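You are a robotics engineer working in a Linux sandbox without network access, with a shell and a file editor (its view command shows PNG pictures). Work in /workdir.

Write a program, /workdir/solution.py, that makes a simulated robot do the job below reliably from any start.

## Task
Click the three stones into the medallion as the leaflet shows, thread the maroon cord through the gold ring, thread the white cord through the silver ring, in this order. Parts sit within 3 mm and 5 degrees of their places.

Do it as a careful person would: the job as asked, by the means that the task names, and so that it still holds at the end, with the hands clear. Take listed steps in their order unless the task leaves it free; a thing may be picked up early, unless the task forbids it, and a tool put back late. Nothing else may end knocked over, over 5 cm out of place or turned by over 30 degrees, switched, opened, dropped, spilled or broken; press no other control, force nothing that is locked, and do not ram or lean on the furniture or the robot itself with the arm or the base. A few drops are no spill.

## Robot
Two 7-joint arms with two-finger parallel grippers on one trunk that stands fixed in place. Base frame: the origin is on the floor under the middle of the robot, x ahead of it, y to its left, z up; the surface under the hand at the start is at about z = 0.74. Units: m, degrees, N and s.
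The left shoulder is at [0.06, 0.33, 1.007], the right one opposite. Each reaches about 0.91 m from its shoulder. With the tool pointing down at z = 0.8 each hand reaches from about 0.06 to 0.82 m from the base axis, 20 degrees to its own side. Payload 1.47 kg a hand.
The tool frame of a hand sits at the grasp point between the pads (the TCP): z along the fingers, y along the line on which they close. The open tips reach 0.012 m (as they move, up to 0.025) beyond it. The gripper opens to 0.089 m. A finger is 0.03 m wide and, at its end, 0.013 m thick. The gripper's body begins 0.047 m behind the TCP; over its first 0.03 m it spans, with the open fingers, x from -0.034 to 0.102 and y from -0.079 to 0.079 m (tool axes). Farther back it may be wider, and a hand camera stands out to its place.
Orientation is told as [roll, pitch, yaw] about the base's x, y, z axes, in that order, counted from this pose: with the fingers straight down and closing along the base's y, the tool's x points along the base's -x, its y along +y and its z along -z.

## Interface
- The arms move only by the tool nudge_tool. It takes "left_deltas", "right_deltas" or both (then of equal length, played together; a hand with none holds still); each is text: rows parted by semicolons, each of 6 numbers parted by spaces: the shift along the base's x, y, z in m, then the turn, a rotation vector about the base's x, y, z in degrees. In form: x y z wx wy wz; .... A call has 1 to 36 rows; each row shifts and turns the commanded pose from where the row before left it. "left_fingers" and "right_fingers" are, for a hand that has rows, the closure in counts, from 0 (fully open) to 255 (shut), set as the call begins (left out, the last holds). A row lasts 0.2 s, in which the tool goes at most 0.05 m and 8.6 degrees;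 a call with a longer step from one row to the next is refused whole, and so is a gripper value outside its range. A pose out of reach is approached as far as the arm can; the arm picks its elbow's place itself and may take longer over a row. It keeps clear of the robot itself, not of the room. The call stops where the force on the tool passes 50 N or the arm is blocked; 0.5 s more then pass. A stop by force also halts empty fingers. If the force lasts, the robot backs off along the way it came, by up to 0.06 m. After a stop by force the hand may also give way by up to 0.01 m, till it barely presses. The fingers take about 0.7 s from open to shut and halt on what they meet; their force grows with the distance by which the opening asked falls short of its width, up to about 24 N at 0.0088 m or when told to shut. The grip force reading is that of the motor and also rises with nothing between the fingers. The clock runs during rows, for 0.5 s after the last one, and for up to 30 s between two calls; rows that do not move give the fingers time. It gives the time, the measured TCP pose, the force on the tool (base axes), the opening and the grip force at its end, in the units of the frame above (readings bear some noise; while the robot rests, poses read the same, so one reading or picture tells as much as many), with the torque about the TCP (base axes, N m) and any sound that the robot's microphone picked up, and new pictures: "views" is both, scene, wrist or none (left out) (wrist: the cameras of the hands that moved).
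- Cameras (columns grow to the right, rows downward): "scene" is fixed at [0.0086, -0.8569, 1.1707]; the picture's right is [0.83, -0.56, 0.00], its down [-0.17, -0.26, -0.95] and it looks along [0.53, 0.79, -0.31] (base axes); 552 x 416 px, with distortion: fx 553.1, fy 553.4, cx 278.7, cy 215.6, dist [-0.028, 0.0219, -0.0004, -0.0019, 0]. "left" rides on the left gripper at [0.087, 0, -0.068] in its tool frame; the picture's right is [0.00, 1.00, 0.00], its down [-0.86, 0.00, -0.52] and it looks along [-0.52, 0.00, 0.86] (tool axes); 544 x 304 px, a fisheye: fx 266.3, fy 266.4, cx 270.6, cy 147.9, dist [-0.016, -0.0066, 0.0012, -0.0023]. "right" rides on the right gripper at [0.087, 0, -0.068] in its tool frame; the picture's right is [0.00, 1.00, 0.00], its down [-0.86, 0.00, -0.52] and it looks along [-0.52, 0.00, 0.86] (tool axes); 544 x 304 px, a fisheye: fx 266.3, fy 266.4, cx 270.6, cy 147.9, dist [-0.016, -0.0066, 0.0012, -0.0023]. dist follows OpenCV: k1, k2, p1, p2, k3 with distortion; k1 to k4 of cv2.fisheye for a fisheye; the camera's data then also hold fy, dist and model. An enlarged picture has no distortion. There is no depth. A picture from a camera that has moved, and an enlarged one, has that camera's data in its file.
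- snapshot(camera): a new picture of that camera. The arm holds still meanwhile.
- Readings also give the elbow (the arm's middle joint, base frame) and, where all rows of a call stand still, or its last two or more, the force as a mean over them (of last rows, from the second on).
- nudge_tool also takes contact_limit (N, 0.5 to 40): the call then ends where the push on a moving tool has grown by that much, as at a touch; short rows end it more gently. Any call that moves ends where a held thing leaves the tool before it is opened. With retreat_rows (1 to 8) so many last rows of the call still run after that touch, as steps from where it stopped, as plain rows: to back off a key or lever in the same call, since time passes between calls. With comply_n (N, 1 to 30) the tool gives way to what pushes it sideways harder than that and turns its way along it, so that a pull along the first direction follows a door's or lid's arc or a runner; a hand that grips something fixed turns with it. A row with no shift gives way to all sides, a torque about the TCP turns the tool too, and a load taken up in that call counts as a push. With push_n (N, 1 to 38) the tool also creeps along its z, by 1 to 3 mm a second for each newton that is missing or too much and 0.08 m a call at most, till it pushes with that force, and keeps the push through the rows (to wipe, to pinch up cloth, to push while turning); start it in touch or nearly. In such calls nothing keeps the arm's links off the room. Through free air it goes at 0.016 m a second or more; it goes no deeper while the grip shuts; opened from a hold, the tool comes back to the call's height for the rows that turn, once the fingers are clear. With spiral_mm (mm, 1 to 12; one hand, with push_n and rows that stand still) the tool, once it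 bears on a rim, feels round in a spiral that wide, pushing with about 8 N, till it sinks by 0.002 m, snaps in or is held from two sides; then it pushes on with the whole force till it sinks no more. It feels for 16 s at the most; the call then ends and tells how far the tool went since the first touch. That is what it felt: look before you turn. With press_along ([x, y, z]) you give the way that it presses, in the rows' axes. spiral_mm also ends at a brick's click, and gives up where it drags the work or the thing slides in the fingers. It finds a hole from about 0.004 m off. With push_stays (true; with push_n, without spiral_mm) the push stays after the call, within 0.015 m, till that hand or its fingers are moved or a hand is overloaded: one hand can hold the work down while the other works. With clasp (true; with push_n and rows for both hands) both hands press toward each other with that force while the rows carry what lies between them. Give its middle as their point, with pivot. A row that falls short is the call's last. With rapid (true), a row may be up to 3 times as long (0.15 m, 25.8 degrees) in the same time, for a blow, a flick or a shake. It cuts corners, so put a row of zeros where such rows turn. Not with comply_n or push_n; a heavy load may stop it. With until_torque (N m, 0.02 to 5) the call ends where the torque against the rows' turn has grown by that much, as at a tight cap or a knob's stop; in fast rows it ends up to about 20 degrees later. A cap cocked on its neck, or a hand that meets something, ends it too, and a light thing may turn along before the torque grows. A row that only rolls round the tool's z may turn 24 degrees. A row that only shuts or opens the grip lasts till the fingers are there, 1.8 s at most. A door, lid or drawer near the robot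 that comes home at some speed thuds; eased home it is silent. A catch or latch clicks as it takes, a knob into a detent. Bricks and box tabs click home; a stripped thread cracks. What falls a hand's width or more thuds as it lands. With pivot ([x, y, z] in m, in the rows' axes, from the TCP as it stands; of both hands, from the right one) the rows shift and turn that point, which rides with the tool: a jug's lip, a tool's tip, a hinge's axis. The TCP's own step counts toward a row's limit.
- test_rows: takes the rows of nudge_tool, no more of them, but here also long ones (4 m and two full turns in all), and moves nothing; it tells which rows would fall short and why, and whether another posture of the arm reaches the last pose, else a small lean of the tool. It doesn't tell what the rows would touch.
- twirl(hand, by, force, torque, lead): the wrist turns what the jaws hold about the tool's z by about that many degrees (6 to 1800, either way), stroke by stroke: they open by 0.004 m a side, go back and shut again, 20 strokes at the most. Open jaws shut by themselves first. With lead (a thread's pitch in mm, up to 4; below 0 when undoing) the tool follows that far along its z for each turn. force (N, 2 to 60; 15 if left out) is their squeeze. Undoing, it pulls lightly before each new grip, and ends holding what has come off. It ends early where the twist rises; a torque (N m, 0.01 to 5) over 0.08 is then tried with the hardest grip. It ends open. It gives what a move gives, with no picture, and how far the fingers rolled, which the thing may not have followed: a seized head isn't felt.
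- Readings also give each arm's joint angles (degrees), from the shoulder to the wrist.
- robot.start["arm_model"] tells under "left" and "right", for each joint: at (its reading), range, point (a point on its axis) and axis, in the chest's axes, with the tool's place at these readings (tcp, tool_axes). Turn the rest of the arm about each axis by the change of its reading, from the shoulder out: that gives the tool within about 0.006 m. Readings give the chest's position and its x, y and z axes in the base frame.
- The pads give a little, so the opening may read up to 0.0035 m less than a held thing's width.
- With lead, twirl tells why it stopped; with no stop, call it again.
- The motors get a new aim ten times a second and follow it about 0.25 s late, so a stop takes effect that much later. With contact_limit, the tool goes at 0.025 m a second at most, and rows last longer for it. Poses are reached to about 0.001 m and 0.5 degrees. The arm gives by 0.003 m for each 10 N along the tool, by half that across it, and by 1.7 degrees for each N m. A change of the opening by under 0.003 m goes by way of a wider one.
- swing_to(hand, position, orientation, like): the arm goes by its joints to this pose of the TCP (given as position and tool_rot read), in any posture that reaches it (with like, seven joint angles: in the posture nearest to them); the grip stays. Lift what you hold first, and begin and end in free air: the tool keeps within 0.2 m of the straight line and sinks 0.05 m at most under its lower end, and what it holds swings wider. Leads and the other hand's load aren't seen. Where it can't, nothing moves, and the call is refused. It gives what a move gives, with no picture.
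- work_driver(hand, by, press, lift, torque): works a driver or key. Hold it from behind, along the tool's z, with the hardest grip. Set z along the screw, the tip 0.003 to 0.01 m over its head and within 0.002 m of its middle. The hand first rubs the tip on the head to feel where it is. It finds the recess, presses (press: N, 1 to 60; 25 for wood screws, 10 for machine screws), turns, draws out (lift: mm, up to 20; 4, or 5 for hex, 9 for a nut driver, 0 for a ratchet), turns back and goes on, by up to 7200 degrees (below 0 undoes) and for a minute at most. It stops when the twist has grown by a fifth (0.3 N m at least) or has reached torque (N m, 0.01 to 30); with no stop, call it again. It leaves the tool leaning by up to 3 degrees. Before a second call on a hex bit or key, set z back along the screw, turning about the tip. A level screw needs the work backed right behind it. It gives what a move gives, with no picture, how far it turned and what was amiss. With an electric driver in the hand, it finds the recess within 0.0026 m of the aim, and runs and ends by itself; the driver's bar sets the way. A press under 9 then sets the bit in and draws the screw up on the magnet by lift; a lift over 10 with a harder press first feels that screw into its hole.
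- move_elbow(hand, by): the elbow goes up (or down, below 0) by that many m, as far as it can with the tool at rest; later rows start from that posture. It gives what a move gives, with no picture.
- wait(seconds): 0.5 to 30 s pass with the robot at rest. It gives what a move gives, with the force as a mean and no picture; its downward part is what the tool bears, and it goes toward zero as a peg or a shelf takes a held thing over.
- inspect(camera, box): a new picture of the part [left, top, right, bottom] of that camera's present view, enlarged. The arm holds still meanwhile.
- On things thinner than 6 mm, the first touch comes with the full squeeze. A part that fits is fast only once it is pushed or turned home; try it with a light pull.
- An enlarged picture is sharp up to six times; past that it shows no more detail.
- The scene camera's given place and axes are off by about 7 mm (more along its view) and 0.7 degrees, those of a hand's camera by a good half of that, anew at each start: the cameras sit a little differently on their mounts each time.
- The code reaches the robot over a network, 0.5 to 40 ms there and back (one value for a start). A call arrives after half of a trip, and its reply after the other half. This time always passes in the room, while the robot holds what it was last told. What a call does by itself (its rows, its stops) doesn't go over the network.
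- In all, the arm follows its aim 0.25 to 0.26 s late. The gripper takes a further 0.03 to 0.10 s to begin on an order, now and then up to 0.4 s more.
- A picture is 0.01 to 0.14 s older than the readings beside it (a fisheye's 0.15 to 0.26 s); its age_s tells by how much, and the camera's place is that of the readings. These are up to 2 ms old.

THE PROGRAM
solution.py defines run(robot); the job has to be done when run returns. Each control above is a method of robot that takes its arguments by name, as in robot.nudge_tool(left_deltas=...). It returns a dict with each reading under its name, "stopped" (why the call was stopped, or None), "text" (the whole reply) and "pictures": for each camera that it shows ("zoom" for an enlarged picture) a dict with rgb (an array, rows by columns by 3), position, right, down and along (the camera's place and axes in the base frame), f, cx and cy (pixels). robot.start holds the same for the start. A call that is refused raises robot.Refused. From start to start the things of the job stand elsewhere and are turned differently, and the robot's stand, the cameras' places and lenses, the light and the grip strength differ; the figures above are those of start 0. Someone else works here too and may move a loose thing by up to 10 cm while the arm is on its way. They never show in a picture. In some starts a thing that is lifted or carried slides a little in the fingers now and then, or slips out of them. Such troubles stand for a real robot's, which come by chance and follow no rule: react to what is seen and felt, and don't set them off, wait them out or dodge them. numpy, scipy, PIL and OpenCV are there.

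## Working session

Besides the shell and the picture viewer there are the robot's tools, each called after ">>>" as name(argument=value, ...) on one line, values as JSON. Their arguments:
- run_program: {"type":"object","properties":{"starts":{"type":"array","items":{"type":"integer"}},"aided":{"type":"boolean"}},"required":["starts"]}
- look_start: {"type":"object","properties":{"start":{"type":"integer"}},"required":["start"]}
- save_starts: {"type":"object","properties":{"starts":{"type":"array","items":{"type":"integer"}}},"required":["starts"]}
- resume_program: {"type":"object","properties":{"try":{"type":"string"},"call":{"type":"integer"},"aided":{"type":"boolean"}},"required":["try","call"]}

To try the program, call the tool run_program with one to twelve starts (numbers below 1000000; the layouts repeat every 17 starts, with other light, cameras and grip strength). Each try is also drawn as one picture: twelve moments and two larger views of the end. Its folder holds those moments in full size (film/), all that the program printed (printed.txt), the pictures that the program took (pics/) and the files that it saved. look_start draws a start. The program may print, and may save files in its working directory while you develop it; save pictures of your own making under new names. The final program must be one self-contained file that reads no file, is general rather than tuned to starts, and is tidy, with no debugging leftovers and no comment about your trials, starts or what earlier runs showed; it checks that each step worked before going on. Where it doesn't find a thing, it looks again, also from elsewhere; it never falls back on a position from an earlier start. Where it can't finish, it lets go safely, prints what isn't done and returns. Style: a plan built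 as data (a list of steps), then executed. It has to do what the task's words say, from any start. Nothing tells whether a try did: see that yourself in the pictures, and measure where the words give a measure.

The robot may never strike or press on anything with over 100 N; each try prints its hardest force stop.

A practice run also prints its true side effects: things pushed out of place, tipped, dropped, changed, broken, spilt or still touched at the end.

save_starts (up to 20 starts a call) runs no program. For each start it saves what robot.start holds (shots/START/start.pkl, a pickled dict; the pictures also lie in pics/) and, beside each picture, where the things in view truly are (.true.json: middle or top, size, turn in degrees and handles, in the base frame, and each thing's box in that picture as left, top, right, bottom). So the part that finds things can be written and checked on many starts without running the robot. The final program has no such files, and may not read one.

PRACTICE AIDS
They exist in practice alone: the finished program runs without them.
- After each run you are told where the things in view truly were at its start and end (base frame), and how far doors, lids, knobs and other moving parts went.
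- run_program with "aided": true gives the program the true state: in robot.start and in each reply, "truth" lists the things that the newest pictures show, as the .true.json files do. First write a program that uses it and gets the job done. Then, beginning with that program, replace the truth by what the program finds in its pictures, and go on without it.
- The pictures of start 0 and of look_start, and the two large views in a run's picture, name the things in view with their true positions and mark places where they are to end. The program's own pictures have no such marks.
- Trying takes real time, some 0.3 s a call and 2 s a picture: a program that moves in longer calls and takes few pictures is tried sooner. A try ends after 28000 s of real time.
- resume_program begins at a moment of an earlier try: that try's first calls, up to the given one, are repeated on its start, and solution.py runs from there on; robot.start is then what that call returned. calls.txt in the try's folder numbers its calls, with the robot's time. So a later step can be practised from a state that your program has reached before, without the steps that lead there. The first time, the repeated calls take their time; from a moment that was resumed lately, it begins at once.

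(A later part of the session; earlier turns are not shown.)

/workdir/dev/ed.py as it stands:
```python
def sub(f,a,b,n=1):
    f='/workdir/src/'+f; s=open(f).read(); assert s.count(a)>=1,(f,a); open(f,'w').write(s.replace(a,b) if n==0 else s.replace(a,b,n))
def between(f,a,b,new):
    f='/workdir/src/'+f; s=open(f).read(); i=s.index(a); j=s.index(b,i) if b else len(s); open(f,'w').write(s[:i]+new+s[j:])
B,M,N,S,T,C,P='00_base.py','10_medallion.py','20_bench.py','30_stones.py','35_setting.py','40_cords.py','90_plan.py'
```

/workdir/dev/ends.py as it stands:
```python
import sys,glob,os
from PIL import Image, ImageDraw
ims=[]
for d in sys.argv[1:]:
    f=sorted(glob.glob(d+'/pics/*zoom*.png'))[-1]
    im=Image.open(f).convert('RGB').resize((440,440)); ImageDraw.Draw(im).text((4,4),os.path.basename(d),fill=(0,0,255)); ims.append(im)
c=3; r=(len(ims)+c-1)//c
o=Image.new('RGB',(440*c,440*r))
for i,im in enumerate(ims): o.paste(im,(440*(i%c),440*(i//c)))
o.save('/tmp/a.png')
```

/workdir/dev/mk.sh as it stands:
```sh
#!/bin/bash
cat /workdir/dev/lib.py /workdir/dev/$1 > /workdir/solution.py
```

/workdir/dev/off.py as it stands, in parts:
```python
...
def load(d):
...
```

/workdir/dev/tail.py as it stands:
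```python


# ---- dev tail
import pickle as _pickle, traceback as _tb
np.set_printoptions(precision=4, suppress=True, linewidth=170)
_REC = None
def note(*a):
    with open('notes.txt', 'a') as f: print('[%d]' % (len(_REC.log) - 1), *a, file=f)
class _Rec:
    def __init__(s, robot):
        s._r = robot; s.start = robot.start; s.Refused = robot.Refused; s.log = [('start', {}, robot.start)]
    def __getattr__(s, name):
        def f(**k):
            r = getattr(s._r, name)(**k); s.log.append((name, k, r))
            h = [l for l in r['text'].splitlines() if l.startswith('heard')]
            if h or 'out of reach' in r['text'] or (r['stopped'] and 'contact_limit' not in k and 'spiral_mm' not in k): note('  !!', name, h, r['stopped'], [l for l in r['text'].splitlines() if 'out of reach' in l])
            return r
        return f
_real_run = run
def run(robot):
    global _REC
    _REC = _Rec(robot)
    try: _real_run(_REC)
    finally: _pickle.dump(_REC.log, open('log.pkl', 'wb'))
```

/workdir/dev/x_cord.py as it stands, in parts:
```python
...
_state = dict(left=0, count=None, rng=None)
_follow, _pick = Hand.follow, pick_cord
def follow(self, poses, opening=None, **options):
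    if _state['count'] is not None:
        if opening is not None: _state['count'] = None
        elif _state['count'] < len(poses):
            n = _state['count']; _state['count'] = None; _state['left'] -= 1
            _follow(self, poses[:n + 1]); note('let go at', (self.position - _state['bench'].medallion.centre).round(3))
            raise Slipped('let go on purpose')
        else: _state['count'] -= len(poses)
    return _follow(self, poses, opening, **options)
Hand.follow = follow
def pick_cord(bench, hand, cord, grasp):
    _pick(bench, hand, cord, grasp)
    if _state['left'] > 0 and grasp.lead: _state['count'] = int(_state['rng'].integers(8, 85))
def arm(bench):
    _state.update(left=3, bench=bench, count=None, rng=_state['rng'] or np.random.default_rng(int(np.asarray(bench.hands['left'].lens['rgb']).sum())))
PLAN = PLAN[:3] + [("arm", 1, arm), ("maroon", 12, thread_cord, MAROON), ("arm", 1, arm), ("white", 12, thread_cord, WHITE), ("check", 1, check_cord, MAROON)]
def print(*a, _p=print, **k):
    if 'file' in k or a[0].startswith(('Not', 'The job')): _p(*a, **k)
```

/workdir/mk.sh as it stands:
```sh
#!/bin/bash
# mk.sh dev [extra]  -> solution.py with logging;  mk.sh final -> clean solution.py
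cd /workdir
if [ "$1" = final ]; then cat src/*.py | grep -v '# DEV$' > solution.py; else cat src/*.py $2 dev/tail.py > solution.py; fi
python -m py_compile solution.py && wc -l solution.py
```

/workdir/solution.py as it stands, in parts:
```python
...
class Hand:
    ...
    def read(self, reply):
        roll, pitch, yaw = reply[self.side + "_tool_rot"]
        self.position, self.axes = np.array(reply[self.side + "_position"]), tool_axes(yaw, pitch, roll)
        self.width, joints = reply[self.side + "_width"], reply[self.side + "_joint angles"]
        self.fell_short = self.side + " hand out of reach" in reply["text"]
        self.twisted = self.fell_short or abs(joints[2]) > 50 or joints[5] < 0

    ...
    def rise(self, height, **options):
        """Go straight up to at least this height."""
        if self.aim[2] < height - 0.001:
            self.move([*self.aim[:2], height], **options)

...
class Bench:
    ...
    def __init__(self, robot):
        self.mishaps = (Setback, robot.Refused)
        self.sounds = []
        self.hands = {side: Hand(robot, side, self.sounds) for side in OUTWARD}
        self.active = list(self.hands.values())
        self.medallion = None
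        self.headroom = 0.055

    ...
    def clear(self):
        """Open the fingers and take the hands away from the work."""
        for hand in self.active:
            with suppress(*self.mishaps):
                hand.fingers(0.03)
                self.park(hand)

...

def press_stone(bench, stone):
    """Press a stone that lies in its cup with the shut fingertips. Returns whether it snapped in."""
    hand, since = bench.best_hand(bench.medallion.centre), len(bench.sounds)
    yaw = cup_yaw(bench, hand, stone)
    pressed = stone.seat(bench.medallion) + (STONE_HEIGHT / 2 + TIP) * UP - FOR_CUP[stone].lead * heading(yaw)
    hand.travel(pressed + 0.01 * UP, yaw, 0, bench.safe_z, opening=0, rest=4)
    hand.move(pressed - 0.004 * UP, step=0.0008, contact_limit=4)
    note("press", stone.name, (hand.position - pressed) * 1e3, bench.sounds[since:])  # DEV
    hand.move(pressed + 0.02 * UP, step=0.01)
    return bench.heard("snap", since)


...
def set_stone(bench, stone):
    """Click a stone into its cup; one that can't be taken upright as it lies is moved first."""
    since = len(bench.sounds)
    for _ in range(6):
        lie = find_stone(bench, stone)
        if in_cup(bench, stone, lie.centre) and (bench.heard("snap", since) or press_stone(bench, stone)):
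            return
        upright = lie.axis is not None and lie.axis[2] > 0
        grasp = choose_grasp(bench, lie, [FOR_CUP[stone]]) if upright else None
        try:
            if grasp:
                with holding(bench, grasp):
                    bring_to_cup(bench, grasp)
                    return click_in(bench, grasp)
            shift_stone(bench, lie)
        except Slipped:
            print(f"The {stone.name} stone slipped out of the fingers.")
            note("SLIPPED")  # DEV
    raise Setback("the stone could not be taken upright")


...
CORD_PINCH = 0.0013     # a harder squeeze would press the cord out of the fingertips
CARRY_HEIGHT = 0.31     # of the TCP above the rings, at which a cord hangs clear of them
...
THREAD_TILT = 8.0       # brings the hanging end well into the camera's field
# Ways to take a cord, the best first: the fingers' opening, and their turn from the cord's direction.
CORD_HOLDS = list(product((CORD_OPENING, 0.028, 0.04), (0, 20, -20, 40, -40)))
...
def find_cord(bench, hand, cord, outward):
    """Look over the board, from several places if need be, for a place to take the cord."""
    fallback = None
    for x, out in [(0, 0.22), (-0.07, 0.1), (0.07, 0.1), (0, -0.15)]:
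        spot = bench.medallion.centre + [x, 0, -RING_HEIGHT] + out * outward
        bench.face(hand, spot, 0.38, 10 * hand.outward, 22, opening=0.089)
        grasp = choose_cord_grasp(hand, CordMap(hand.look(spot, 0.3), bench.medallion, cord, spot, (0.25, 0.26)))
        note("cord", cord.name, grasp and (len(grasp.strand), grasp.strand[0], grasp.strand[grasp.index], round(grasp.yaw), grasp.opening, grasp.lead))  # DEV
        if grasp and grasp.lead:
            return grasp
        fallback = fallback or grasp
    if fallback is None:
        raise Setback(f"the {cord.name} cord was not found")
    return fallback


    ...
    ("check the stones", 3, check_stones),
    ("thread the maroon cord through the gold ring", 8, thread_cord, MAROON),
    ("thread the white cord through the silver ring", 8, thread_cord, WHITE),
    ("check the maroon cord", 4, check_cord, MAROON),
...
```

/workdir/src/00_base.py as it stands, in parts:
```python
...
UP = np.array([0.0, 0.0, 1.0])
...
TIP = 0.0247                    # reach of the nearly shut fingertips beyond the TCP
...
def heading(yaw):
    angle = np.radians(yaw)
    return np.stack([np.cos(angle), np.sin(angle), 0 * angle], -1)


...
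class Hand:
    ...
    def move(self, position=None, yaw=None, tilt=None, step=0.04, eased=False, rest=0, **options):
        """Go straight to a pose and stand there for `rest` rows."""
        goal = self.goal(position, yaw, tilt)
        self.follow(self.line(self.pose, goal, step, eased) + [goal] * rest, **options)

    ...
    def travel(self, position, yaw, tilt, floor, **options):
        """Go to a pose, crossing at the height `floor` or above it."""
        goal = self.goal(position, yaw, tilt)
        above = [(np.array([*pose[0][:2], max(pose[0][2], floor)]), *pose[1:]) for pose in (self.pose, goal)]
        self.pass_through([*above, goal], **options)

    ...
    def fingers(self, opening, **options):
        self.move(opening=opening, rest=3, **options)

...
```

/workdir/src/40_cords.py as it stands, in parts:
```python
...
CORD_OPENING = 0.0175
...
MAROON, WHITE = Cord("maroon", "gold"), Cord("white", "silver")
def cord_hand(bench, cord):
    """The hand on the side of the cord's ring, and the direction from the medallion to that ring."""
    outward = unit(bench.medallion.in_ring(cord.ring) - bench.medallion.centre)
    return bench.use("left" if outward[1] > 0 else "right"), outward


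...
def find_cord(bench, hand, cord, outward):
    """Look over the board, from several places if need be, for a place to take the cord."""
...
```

```bash
cd /workdir && for r in 71 74 75 76 77 78; do echo "== $r: $(grep "SETBACK\|done [mw]\|let go at\|!!" runs/027_start$r/notes.txt | sed 's/SETBACK let go on purpose//; s/SETBACK no end of the cord lay free/LAY/; s/let go at//; s/(the readings.*//; s/the commanded pose.*//; s/approached as far as the arm can//' | grep -v '^\[[0-9]*\] $' | cut -c1-140 | tr -s ' ' | tr '\n' ' ')"; done; python dev/ends.py runs/027_*
```

```text
== 71: [69] [0.039 0.078 0.074] [87] [0.044 0.153 0.255] [111] [0.046 0.079 0.185] [156] done maroon [188] [ 0.037 -0.077 0.073] [218] [ 0.04 -0.077 0.079] [233] [ 0.045 -0.153 0.223] [278] done white 
== 74: [69] [0.045 0.083 0.103] [95] [0.042 0.083 0.215] [114] !! nudge_tool [] None ['left hand out of reach, : row 3 (row 3: the arm is stretched; short by 0.038 m and 0.0 degrees)'] [128] LAY [147] [0.039 0.091 0.226] [166] !! nudge_tool [] None ['left hand out of reach, : row 2 (row 2: the arm is stretched; short by 0.019 m and 0.0 degrees)'] [180] LAY [198] !! nudge_tool [] None ['left hand out of reach, : row 2 (row 2: the arm is stretched; short by 0.018 m and 0.0 degrees)'] [213] LAY [256] done maroon [286] [ 0.046 -0.084 0.118] [300] [ 0.06 -0.146 0.247] [317] !! nudge_tool [] None ['right hand out of reach, : row 8 (row 8: the arm is stretched; short by 0.011 m and 0.0 degrees)'] [332] LAY [359] [ 0.04 -0.092 0.163] [392] LAY [435] done white 
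== 75: [53] [0.04 0.159 0.233] [71] !! nudge_tool [] None ['left hand out of reach, : row 5 (row 5: the arm is stretched; short by 0.01 m and 0.0 degrees)'] [86] LAY [99] [0.032 0.252 0.305] [116] [0.043 0.152 0.229] [161] done maroon [181] [ 0.045 -0.153 0.229] [194] [ 0.09 -0.178 0.231] [211] !! nudge_tool [] None ['right hand out of reach, : row 5 (row 5: the arm is stretched; short by 0.029 m and 0.0 degrees)'] [226] LAY [254] [ 0.046 -0.084 0.111] [264] !! nudge_tool [] None ['right hand out of reach, : row 5 (row 5: the arm is stretched; short by 0.005 m and 0.0 degrees)'] [272] !! nudge_tool [] None ['right hand out of reach, : row 16 (row 16: the arm is stretched; short by 0.008 m and 3.0 degrees)'] [287] LAY [332] done white 
== 76: [63] [0.047 0.082 0.225] [88] [0.04 0.075 0.219] [116] LAY [143] LAY [154] [0.026 0.303 0.26 ] [199] done maroon [214] [-0.015 -0.287 0.305] [227] [ 0.023 -0.368 0.052] [244] !! nudge_tool [] None ['right hand out of reach, : row 6 (row 6: the arm is stretched; short by 0.011 m and 0.0 degrees)'] [258] LAY [280] [ 0.043 -0.077 0.166] [297] !! nudge_tool [] None ['right hand out of reach, : row 6 (row 6: the arm is stretched; short by 0.031 m and 0.0 degrees)'] [311] LAY [356] done white 
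== 77: [63] [0.049 0.087 0.169] [78] !! nudge_tool [] None ['left hand out of reach, : row 5 (row 5: the arm is stretched; short by 0.006 m and 0.0 degrees)'] [89] [0.089 0.159 0.298] [104] !! nudge_tool [] None ['left hand out of reach, : row 5 (row 5: the arm is stretched; short by 0.009 m and 0.0 degrees)'] [112] !! nudge_tool [] None ['left hand out of reach, : row 14 (row 14: the arm is stretched; short by 0.012 m and 4.0 degrees)'] [126] LAY [153] [0.047 0.085 0.119] [202] done maroon [227] !! nudge_tool [] stopped in row 8 (right hand): the held thing left the tool;  [229] SETBACK it slipped out of the fingers [255] LAY [280] LAY [302] [ 0.052 -0.084 0.165] [322] [ 0.036 -0.109 0.225] [350] LAY [367] [ 0.048 -0.117 0.22 ] [395] LAY [422] LAY [447] LAY [492] done white 
== 78: [52] [-0.021 0.294 0.199] [81] [0.047 0.088 0.152] [99] !! nudge_tool [] None ['left hand out of reach, : row 7 (row 7: the arm is stretched; short by 0.025 m and 0.0 degrees)'] [102] SETBACK the cord does not lie where it was seen [117] !! nudge_tool [] None ['left hand out of reach, : row 7 (row 7: the arm is stretched; short by 0.034 m and 0.0 degrees)'] [132] LAY [141] !! nudge_tool [] stopped in row 2 (left hand): the force on the tool passed its limit at 50 N  [141] SETBACK the left arm was stopped on its way [171] [0.038 0.076 0.071] [216] done maroon [241] [ 0.046 -0.088 0.199] [270] [ 0.046 -0.087 0.125] [283] [ 0.106 -0.144 0.197] [311] LAY [354] done white 
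```

View /tmp/a.png

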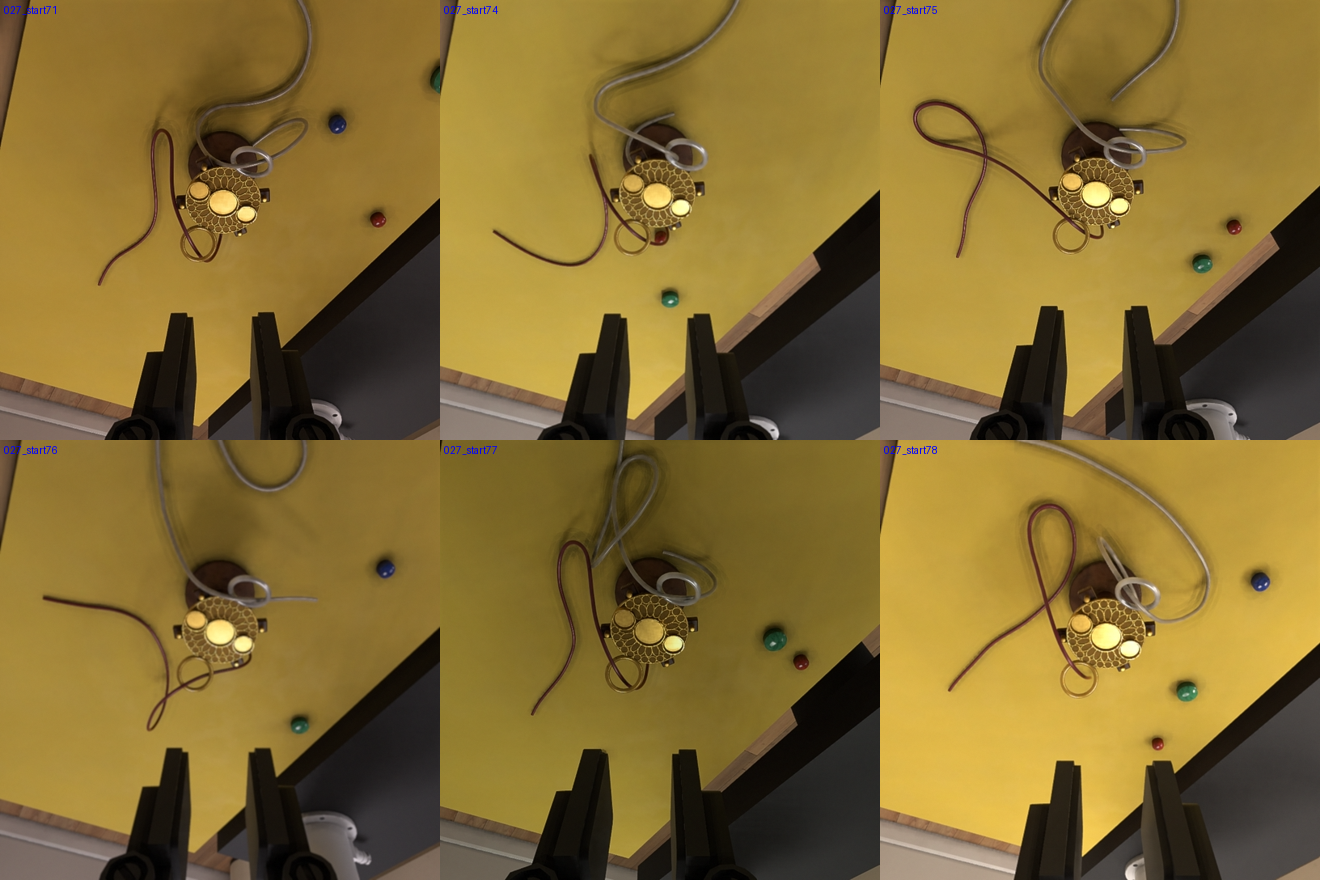

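```bash
cd /workdir && python - <<'EOF'
import pickle,numpy as np,glob
for d,rng,s in (('runs/027_start78',range(138,143),'left'),('runs/026_start73',[226],'right')):
    log=pickle.load(open(d+'/log.pkl','rb'))
    for i in rng:
        n,k,r=log[i]
        if s+'_position' in r: print(i,n,{a:b for a,b in k.items() if 'deltas' not in a},r['time_s'],r[s+'_position'],r[s+'_tool_rot'],r[s+'_wrist_force'],r[s+'_torque'],r[s+'_width'],r[s+'_gripper_force'])
print(log[226][2]['text'][:600])
W=[]
for d in sorted(glob.glob('runs/02[5-7]_*')):
    log=pickle.load(open(d+'/log.pkl','rb'))
    for i,(n,k,r) in enumerate(log):
        if 'push_n' in k and 'push_stays' not in k:
            s='left' if 'left_deltas' in k else 'right'; p=log[i-1][2]
            W.append([r[s+'_width']*1e3,r[s+'_wrist_force'][2],p[s+'_wrist_force'][2],np.hypot(*r[s+'_wrist_force'][:2]),(r[s+'_position'][2]-p[s+'_position'][2])*1e3,np.hypot(*(np.array(r[s+'_position'])-p[s+'_position'])[:2])*1e3,r[s+'_gripper_force']])
W=np.array(W); np.set_printoptions(precision=1,suppress=True); print(len(W)); print(np.percentile(W,[0,5,25,50,75,95,100],axis=0)); print(np.histogram(W[:,0],np.arange(-0.05,3,0.3))[0])
EOF
cat dev/x_grip.py | head -60
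```

```text
138 nudge_tool {} 208.7 [0.4387, 0.2501, 0.7828] [0.2, 0.0, 45.5] [0.2, 0.2, 0.4] [-0.02, -0.01, -0.01] 0.0179 0.0
139 nudge_tool {'contact_limit': 2} 210.5 [0.4378, 0.2501, 0.7774] [0.1, 0.0, 45.5] [0.2, 0.0, 0.9] [-0.02, 0.0, 0.02] 0.0179 0.1
140 nudge_tool {'push_n': 5, 'push_stays': True} 211.6 [0.4381, 0.2498, 0.7773] [0.1, 0.0, 45.5] [-1.6, 1.4, 4.7] [-0.01, 0.06, 0.01] 0.0179 0.1
141 nudge_tool {'push_n': 5, 'left_fingers': 251} 212.5 [0.4373, 0.2505, 0.7772] [0.1, 0.0, 45.5] [-0.1, 1.1, 2.3] [0.04, -0.01, -0.02] 0.0014 20.2
142 nudge_tool {} 214.4 [0.4388, 0.2488, 1.0184] [0.2, 0.0, 45.5] [-0.1, 0.4, -1.2] [-0.01, 0.0, 0.0] 0.0014 20.1
226 nudge_tool {'push_n': 5, 'right_fingers': 251} 353.5 [0.3785, -0.2847, 0.7777] [0.0, 0.1, -90.2] [-0.9, 0.2, 5.5] [0.03, 0.04, -0.01] 0.0004 27.9
time_s: 353.5
left_position: [0.3302, 0.4701, 1.0701]
left_tool_rot: [0.0, -0.1, 90.1]
left_wrist_force: [0.6, -0.5, 0.0]
left_torque: [0.01, 0.0, -0.04]
left_width: 0.0187
left_gripper_force: 0.1
left_joint angles: [-24.7, -34.2, -2.0, 130.7, -1.2, 83.4, -116.1]
left_elbow: [-0.0507, 0.281, 1.2821]
right_position: [0.3785, -0.2847, 0.7777]
right_tool_rot: [0.0, 0.1, -90.2]
right_wrist_force: [-0.9, 0.2, 5.5]
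right_torque: [0.03, 0.04, -0.01]
right_width: 0.0004
right_gripper_force: 27.9
right_joint angles: [23.9, -4.2, -16.4, 159.3, -2.6, 24.8, -80.0]
right_elbow: [0.0908, -0.3315, 1.3041]
ri
118
[[ 0.4  1.9  3.5  0.  -1.   0.   6. ]
 [ 1.1  3.2  4.1  0.4 -0.6  0.1 17. ]
 [ 1.5  4.3  5.   0.9 -0.4  0.4 23.8]
 [ 1.6  5.   5.7  1.4 -0.4  0.6 27.2]
 [ 1.8  5.7  6.6  1.9 -0.2  0.8 27.9]
 [ 2.2  6.7  7.5  2.8  0.   1.1 28.3]
 [ 3.6 12.   7.9  3.8  0.4  1.6 28.7]]
[ 0  1  1  6 19 47 29 13  1  0]


def run(robot):
    bench = Bench(robot)
    T = {t['name']: t for t in robot.start['truth']}
    M = np.array(T['gold medallion']['centre']); bench.medallion = Medallion(np.array([M[0], M[1], 0.8205]), 0.0); bench.headroom = 0.1
    hand = bench.use('right')
    seed = int(abs(robot.start['pictures']['scene']['f']) * 1000) % 6
    variants = [(0, 255, 0), (8, 255, 0), (0, 253, 0), (8, 253, 0), (20, 255, 0), (4, 250, 0)]
    variants = variants[seed:] + variants[:seed]
    for k, (push, counts, tilt) in enumerate(variants):
        spot = M + [0, -0.22, -0.068]
        hand.travel(hand.view_position(spot, 0.3, -10, 22), -10, 22, bench.safe_z, opening=0.089, rest=1)
        cm = CordMap(hand.look(spot, 0.3), bench.medallion, WHITE, spot, (0.2, 0.26))
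        g = choose_cord_grasp(bench, hand, cm)
        place = g.strand[g.index]
        hand.travel(place + (TIP + 0.008) * UP, g.yaw, 0, bench.safe_z, opening=CORD_OPENING, rest=1)
        hand.move(place + (TIP - 0.006) * UP, step=0.0015, contact_limit=2)
        z0 = hand.position[2]
        opts = dict(right_fingers=counts)
        if push:
            hand.move(rest=3, push_n=push, push_stays=True)
            opts.update(push_n=push)
        z1 = hand.position[2]
        hand.move(rest=4, **opts)
        r = _REC.log[-1][2]
        out = ['z %.1f %.1f %.1f' % tuple(1e3 * (z - 0.752) for z in (z0, z1, hand.position[2])), r['right_wrist_force'][2], (hand.width, r['right_gripper_force'])]
        hand.move(hand.aim + 0.02 * UP, step=0.005); out.append((hand.width, _REC.log[-1][2]['right_gripper_force']))
        hand.move(hand.aim + 0.05 * UP, step=0.02); out.append((hand.width, _REC.log[-1][2]['right_gripper_force']))
        for _ in range(2):
            hand.wait(4); out.append((hand.width, _REC.log[-1][2]['right_gripper_force']))
        hand.look(hand.position + hand.axes @ [0.012, 0, TIP], 0.01)
        note('variant', push, counts, *out)
        hand.move(place + (TIP + 0.006) * UP, step=0.02)
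        hand.fingers(0.015)
```

```bash
cd /workdir && cat > dev/x_pinch.py <<'EOF'

# practice only: how hard does the pinch knock on the board?
def pinch_test(bench):
    rng = np.random.default_rng(1)
    hand, outward = cord_hand(bench, WHITE)
    bench.headroom = 0.1
    g = find_cord(bench, hand, WHITE, outward)
    place = g.strand[g.index]
    hand.travel(place + (TIP + 0.01) * UP, g.yaw, 0, bench.safe_z, opening=CORD_OPENING, rest=1)
    res = {}
    for rep in range(5):
        for name, push, stages in (('now', 0.0015, [0.0013]), ('staged', 0.0015, [0.0046, 0.0013]), ('light', 0.0003, [0.0013]), ('light staged', 0.0003, [0.0046, 0.0013])):
            for limit in (8, 16, 30):
                hand.move(place + (TIP + 0.005) * UP + heading(g.yaw + 90) * rng.normal() * 0.001, opening=CORD_OPENING, rest=2)
                hand.move(hand.aim - 0.01 * UP, step=0.0015, contact_limit=2)
                hand.move(hand.aim - push * UP, rest=1)
                f0 = _REC.log[-1][2]['right_wrist_force'][2]; hit = ''
                for k, o in enumerate(stages):
                    hand.move(hand.aim - 0.00008 * UP, step=0.00002, opening=o, contact_limit=limit)
                    if _REC.log[-1][2]['stopped']: hit += str(k + 1)
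                res.setdefault((name, limit), []).append('%s(%.0f,%.1f)' % (hit or '-', f0, hand.width * 1e3))
                hand.fingers(CORD_OPENING)
    for k, v in res.items(): note(k, *v)
PLAN = PLAN[:2] + [("pinch", 1, pinch_test)]
EOF
./mk.sh dev dev/x_pinch.py
```

```text
1407 solution.py
```

>>> run_program(starts=[73], aided=true)

```text
start 73: the program ran to its end; ended at 522 s after 365 calls; force stops 1, the hardest at 50 N; side effects: none; picture: runs/028_start73/film.png
truly, at the start (base frame, m): green stone middle [0.354, 0.213, 0.757], turned 142.0 degrees; red stone middle [0.302, 0.042, 0.757], turned 145.0 degrees; blue stone middle [0.359, -0.116, 0.757], turned 98.0 degrees; maroon cord middle [0.394, 0.244, 0.753]; gold ring top [0.395, 0.044, 0.821], turned 0.0 degrees; white cord middle [0.394, -0.232, 0.753]; silver ring top [0.395, -0.034, 0.821], turned -180.0 degrees; gold medallion middle [0.395, 0.005, 0.821], turned -90.0 degrees; yellow rope middle [0.598, -0.165, 0.747]; yellow work board middle [0.385, 0.005, 0.778], turned -90.0 degrees; red rope brass end middle [0.628, -0.198, 0.748], turned 178.0 degrees; yellow rope brass end middle [0.598, -0.323, 0.748], turned 178.0 degrees; yellow rope brass end middle [0.598, -0.007, 0.748], turned -1.0 degrees; red rope middle [0.628, 0.005, 0.746]; blue rope brass end middle [0.598, 0.062, 0.748], turned 178.0 degrees
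truly, at the end (base frame, m): green stone middle [0.354, 0.213, 0.757], turned 142.0 degrees; red stone middle [0.302, 0.042, 0.757], turned 145.0 degrees; blue stone middle [0.359, -0.116, 0.757], turned 98.0 degrees; maroon cord middle [0.394, 0.244, 0.753]; gold ring top [0.395, 0.044, 0.821], turned 0.0 degrees; white cord middle [0.395, -0.232, 0.753]; silver ring top [0.395, -0.034, 0.821], turned -180.0 degrees; blue napkin middle [0.332, -0.617, 0.754]; red tea towel middle [0.542, -0.604, 0.756]; yellow rope brass end middle [0.598, -0.323, 0.748], turned 178.0 degrees
The job is done.
```

```bash
cd /workdir && tail -16 runs/028_start73/notes.txt | cut -c1-200
```

```text
[23] calibrated right [0.3953 0.0062 0.8203] -0.03075969695060873 [  4.6662   2.9537  -0.0813 -10.3633   0.3782  -0.5833]
[23] done calibrate the right camera
[26] cord white (150, array([ 0.3793, -0.1083,  0.7533]), array([ 0.3771, -0.2848,  0.7533]), -90, 0.0175, 0.179)
[357] ('now', 8) 1(3,0.8) -(4,1.4) 1(6,1.5) 1(3,1.1) 1(4,0.9)
[357] ('now', 16) -(3,1.8) -(4,1.3) -(7,2.2) -(2,1.3) -(5,1.5)
[357] ('now', 30) -(6,1.5) -(8,1.3) -(4,1.5) -(2,1.6) 1(4,1.6)
[357] ('staged', 8) 1(4,1.1) 1(4,1.7) 1(3,1.5) 1(3,1.1) 1(4,1.8)
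[357] ('staged', 16) 1(6,1.3) 1(3,1.2) -(3,1.7) -(8,2.6) -(8,1.6)
[357] ('staged', 30) -(4,1.5) -(2,2.7) -(4,1.4) -(7,1.7) -(5,1.8)
[357] ('light', 8) -(-0,0.7) -(0,1.4) 1(3,1.2) -(-0,0.3) -(0,1.1)
[357] ('light', 16) -(0,0.2) -(4,1.8) -(0,1.1) -(-1,0.7) -(-0,1.1)
[357] ('light', 30) -(1,0.8) -(0,0.7) -(-0,1.2) -(1,1.3) -(-1,0.4)
[357] ('light staged', 8) -(0,1.6) -(-1,1.3) -(0,0.8) -(-0,1.2) -(-0,0.8)
[357] ('light staged', 16) -(4,0.7) -(-1,1.1) -(-0,0.6) -(0,1.2) -(3,1.7)
[357] ('light staged', 30) -(1,0.8) -(1,0.8) -(0,0.6) -(0,0.2) -(0,0.2)
[357] done pinch
```

```bash
cd /workdir && cat > dev/x_pinch.py <<'EOF'

# practice only: how hard does the pinch knock on the board?
def pinch_test(bench):
    rng = np.random.default_rng(1)
    hand, outward = cord_hand(bench, WHITE)
    bench.headroom = 0.1
    g = find_cord(bench, hand, WHITE, outward)
    place = g.strand[g.index]
    hand.travel(place + (TIP + 0.01) * UP, g.yaw, 0, bench.safe_z, opening=CORD_OPENING, rest=1)
    res = {}
    for rep in range(10):
        for name, lift in (('level', 0), ('lifted', 0.0005)):
            for limit in (8, 16):
                hand.move(place + (TIP + 0.005) * UP + heading(g.yaw + 90) * rng.normal() * 0.001, opening=CORD_OPENING, rest=2)
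                hand.move(hand.aim - 0.01 * UP, step=0.0015, contact_limit=2)
                if lift: hand.move(hand.aim + lift * UP)
                hit = ''
                for k, o in enumerate((0.005, 0.0013)):
                    if k: hand.move(rest=2, push_n=5, push_stays=True); hand.move(hand.aim - 0.0012 * UP, rest=1); f0 = _REC.log[-1][2]['right_wrist_force'][2]
                    hand.move(hand.aim - 0.00008 * UP, step=0.00002, opening=o, contact_limit=limit)
                    if _REC.log[-1][2]['stopped']: hit += str(k + 1)
                res.setdefault((name, limit), []).append('%s(%.0f,%.1f)' % (hit or '-', f0, hand.width * 1e3))
                hand.fingers(CORD_OPENING)
    for k, v in res.items(): note(k, *v)
PLAN = PLAN[:2] + [("pinch", 1, pinch_test)]
EOF
./mk.sh dev dev/x_pinch.py; grep '!!' runs/028_start73/notes.txt | cut -c1-200
```

```text
1408 solution.py
```

>>> run_program(starts=[73], aided=true)

```text
start 73: the program ran to its end; ended at 488 s after 335 calls; force stops 1, the hardest at 50 N; side effects: none; picture: runs/029_start73/film.png
truly, at the start (base frame, m): green stone middle [0.354, 0.213, 0.757], turned 142.0 degrees; red stone middle [0.302, 0.042, 0.757], turned 145.0 degrees; blue stone middle [0.359, -0.116, 0.757], turned 98.0 degrees; maroon cord middle [0.394, 0.244, 0.753]; gold ring top [0.395, 0.044, 0.821], turned 0.0 degrees; white cord middle [0.394, -0.232, 0.753]; silver ring top [0.395, -0.034, 0.821], turned -180.0 degrees; gold medallion middle [0.395, 0.005, 0.821], turned -90.0 degrees; yellow rope middle [0.598, -0.165, 0.747]; yellow work board middle [0.385, 0.005, 0.778], turned -90.0 degrees; red rope brass end middle [0.628, -0.198, 0.748], turned 178.0 degrees; yellow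 rope brass end middle [0.598, -0.323, 0.748], turned 178.0 degrees; yellow rope brass end middle [0.598, -0.007, 0.748], turned -1.0 degrees; red rope middle [0.628, 0.005, 0.746]; blue rope brass end middle [0.598, 0.062, 0.748], turned 178.0 degrees
truly, at the end (base frame, m): green stone middle [0.354, 0.213, 0.757], turned 142.0 degrees; red stone middle [0.302, 0.042, 0.757], turned 145.0 degrees; blue stone middle [0.36, -0.116, 0.757], turned 98.0 degrees; maroon cord middle [0.394, 0.244, 0.753]; gold ring top [0.395, 0.044, 0.821], turned 0.0 degrees; white cord middle [0.398, -0.231, 0.754]; silver ring top [0.396, -0.033, 0.821], turned -180.0 degrees; blue napkin middle [0.332, -0.617, 0.754]; red tea towel middle [0.542, -0.604, 0.756]; yellow rope brass end middle [0.598, -0.323, 0.748], turned 178.0 degrees
The job is done.
```

```bash
cd /workdir && tail -5 runs/029_start73/notes.txt | cut -c1-200
```

```text
[327] ('level', 8) 2(7,1.8) 2(7,1.9) -(11,2.9) -(7,4.2) 2(8,1.1) -(6,1.4) -(6,3.2) 2(6,1.6) 2(9,1.6) 2(12,1.7)
[327] ('level', 16) -(8,1.8) -(7,4.3) -(12,1.5) 2(10,1.3) -(7,4.2) 2(10,1.8) -(7,1.5) -(7,1.6) -(8,3.9) -(8,1.6)
[327] ('lifted', 8) 2(7,1.5) 2(10,1.6) -(11,4.2) -(11,3.0) -(5,2.8) 2(12,1.1) 2(8,1.4) 2(2,1.1) -(7,1.9) 2(12,1.9)
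[327] ('lifted', 16) -(10,1.4) 2(11,1.3) 2(12,1.2) 2(12,1.7) -(10,1.5) -(12,1.0) -(7,1.6) -(7,2.8) 2(12,1.9) 2(7,1.5)
[327] done pinch
```

```bash
cd /workdir && python - <<'EOF'
import pickle,numpy as np
for d in ('runs/028_start73','runs/029_start73'):
    log=pickle.load(open(d+'/log.pkl','rb'))
    for i,(n,k,r) in enumerate(log):
        if r.get('stopped') and 'passed its limit' in r['stopped']:
            for j in (i-1,i):
                n,k,r=log[j]; print(d[-11:],j,{a:b for a,b in k.items() if 'deltas' not in a},r['time_s'],r['right_position'],r['right_wrist_force'],r['right_width'],r['right_gripper_force'],(r['stopped'] or '')[:90])
EOF
grep -n "def pick_cord" -A 22 src/40_cords.py | tail -8
```

```text
028_start73 304 {} 437.5 [0.3768, -0.2851, 0.7773] [-1.0, 0.4, 3.5] 0.0171 0.1 
028_start73 305 {'contact_limit': 30, 'right_fingers': 251} 438.4 [0.3767, -0.2845, 0.7769] [0.2, -1.2, 0.6] 0.0016 28.3 stopped in row 1 (right hand): the force on the tool passed its limit at 50 N (the reading
029_start73 295 {} 435.4 [0.3772, -0.2851, 0.7767] [-5.6, -2.0, 11.9] 0.0049 1.1 
029_start73 296 {'contact_limit': 16, 'right_fingers': 251} 436.2 [0.3781, -0.2845, 0.777] [-1.3, 0.4, 2.6] 0.0019 26.9 stopped in row 1 (right hand): the force on the tool passed its limit at 50 N (the reading
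161-    hand.fingers(CORD_PINCH, push_n=5)
162-    note("cord grip", (hand.position - place) * 1e3, hand.width, _REC.log[-1][2][hand.side + "_gripper_force"])  # DEV
163-
164-
165-def lay_cord(bench, hand, outward):
166-    """Lay a held cord out on the board beside the medallion, drawing it away from there, and let go."""
167-    board = bench.medallion.centre + (TIP - RING_HEIGHT) * UP
168-    hand.rise(bench.medallion.centre[2] + CARRY_HEIGHT, step=0.02)
```

```bash
cd /workdir/dev && python - <<'EOF'
from ed import *
sub(C,'''def pick_cord(bench, hand, cord, grasp):
    """Pinch the cord, with the fingertips pressed lightly on the board."""
''','''def straddle_cord(bench, hand, cord, grasp):
    """Set the open fingertips down on the board, one on either side of the cord."""
''')
between(C,'''    hand.move(rest=2, push_n=5, push_stays=True)''','def lay_cord','''

def lift_cord(bench, hand):
    """Pinch the cord, with the fingertips pressed lightly on the board, and lift it till it hangs free."""
    hand.move(rest=2, push_n=5, push_stays=True)
    hand.fingers(CORD_PINCH, push_n=5)
    note("cord grip", hand.width, _REC.log[-1][2][hand.side + "_gripper_force"])  # DEV
    hand.rise(hand.aim[2] + 0.02, step=0.007)
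    hand.rise(bench.medallion.centre[2] + CARRY_HEIGHT, eased=True)


''')
sub(C,'''    pick_cord(bench, hand, cord, grasp)
    try:
        hand.rise(hand.aim[2] + 0.02, step=0.007)
        hand.rise(bench.medallion.centre[2] + CARRY_HEIGHT, eased=True)
''','''    straddle_cord(bench, hand, cord, grasp)
    try:
        lift_cord(bench, hand)
''')
sub(C,'''    for x, out in [(0, 0.22), (-0.07, 0.1), (0.07, 0.1), (0, -0.15)]:
''','''    for x, out, yaw in CORD_SPOTS:
''')
sub(C,'''0.38, 10 * hand.outward, 22, opening=0.089)''','''0.38, yaw * hand.outward, 22, opening=0.089)''')
sub(C,'''# Ways to take a cord''','''# Where to look for a cord: how far ahead of the medallion and toward the cord's ring, and with what yaw.
CORD_SPOTS = [(0, 0.22, 10), (-0.07, 0.1, 10), (0.07, 0.1, 100), (0, -0.1, 100)]
# Ways to take a cord''')
sub(T,'''    since = len(bench.sounds)
    for _ in range(6):''','''    since = bench.begun.setdefault(stone, len(bench.sounds))
    for _ in range(6):''')
sub(T,'''            press_stone(bench, stone)
        bench.sounds.clear()
''','''            press_stone(bench, stone)
''')
sub(N,'''        self.sounds = []
''','''        self.sounds = []
        self.begun = {}     # for each stone, how many sounds had been heard when work on it began
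''')
sub(P,'''gold ring", 8,''','''gold ring", 12,''')
sub(P,'''silver ring", 8,''','''silver ring", 12,''')
EOF
sed -i 's/_follow, _pick = Hand.follow, pick_cord/_follow, _pick = Hand.follow, straddle_cord/; s/^def pick_cord(/def straddle_cord(/; s/if opening is not None: _state\[.count.\] = None/if opening is not None and opening > 0.01: _state["count"] = None/; s/integers(8, 85)/integers(16, 92)/' x_cord.py
cd .. && ./mk.sh final && grep -n "DEV\|note(" solution.py; python -m pyflakes solution.py 2>&1 | head; awk 'length>120' solution.py | wc -l; awk 'length>135 {print FILENAME": "FNR": "length}' solution.py; python - <<'EOF'
import re
s=open('/workdir/solution.py').read()
names=set(re.findall(r'^\s*(?:def|class) (\w+)',s,re.M))|set(re.findall(r'^([A-Z_]+)\b',s,re.M))
print([n for n in names if len(re.findall(r'\b'+n+r'\b',s))<2])
EOF
```

```text
1340 solution.py
python3.13: No module named pyflakes
16
[]
```

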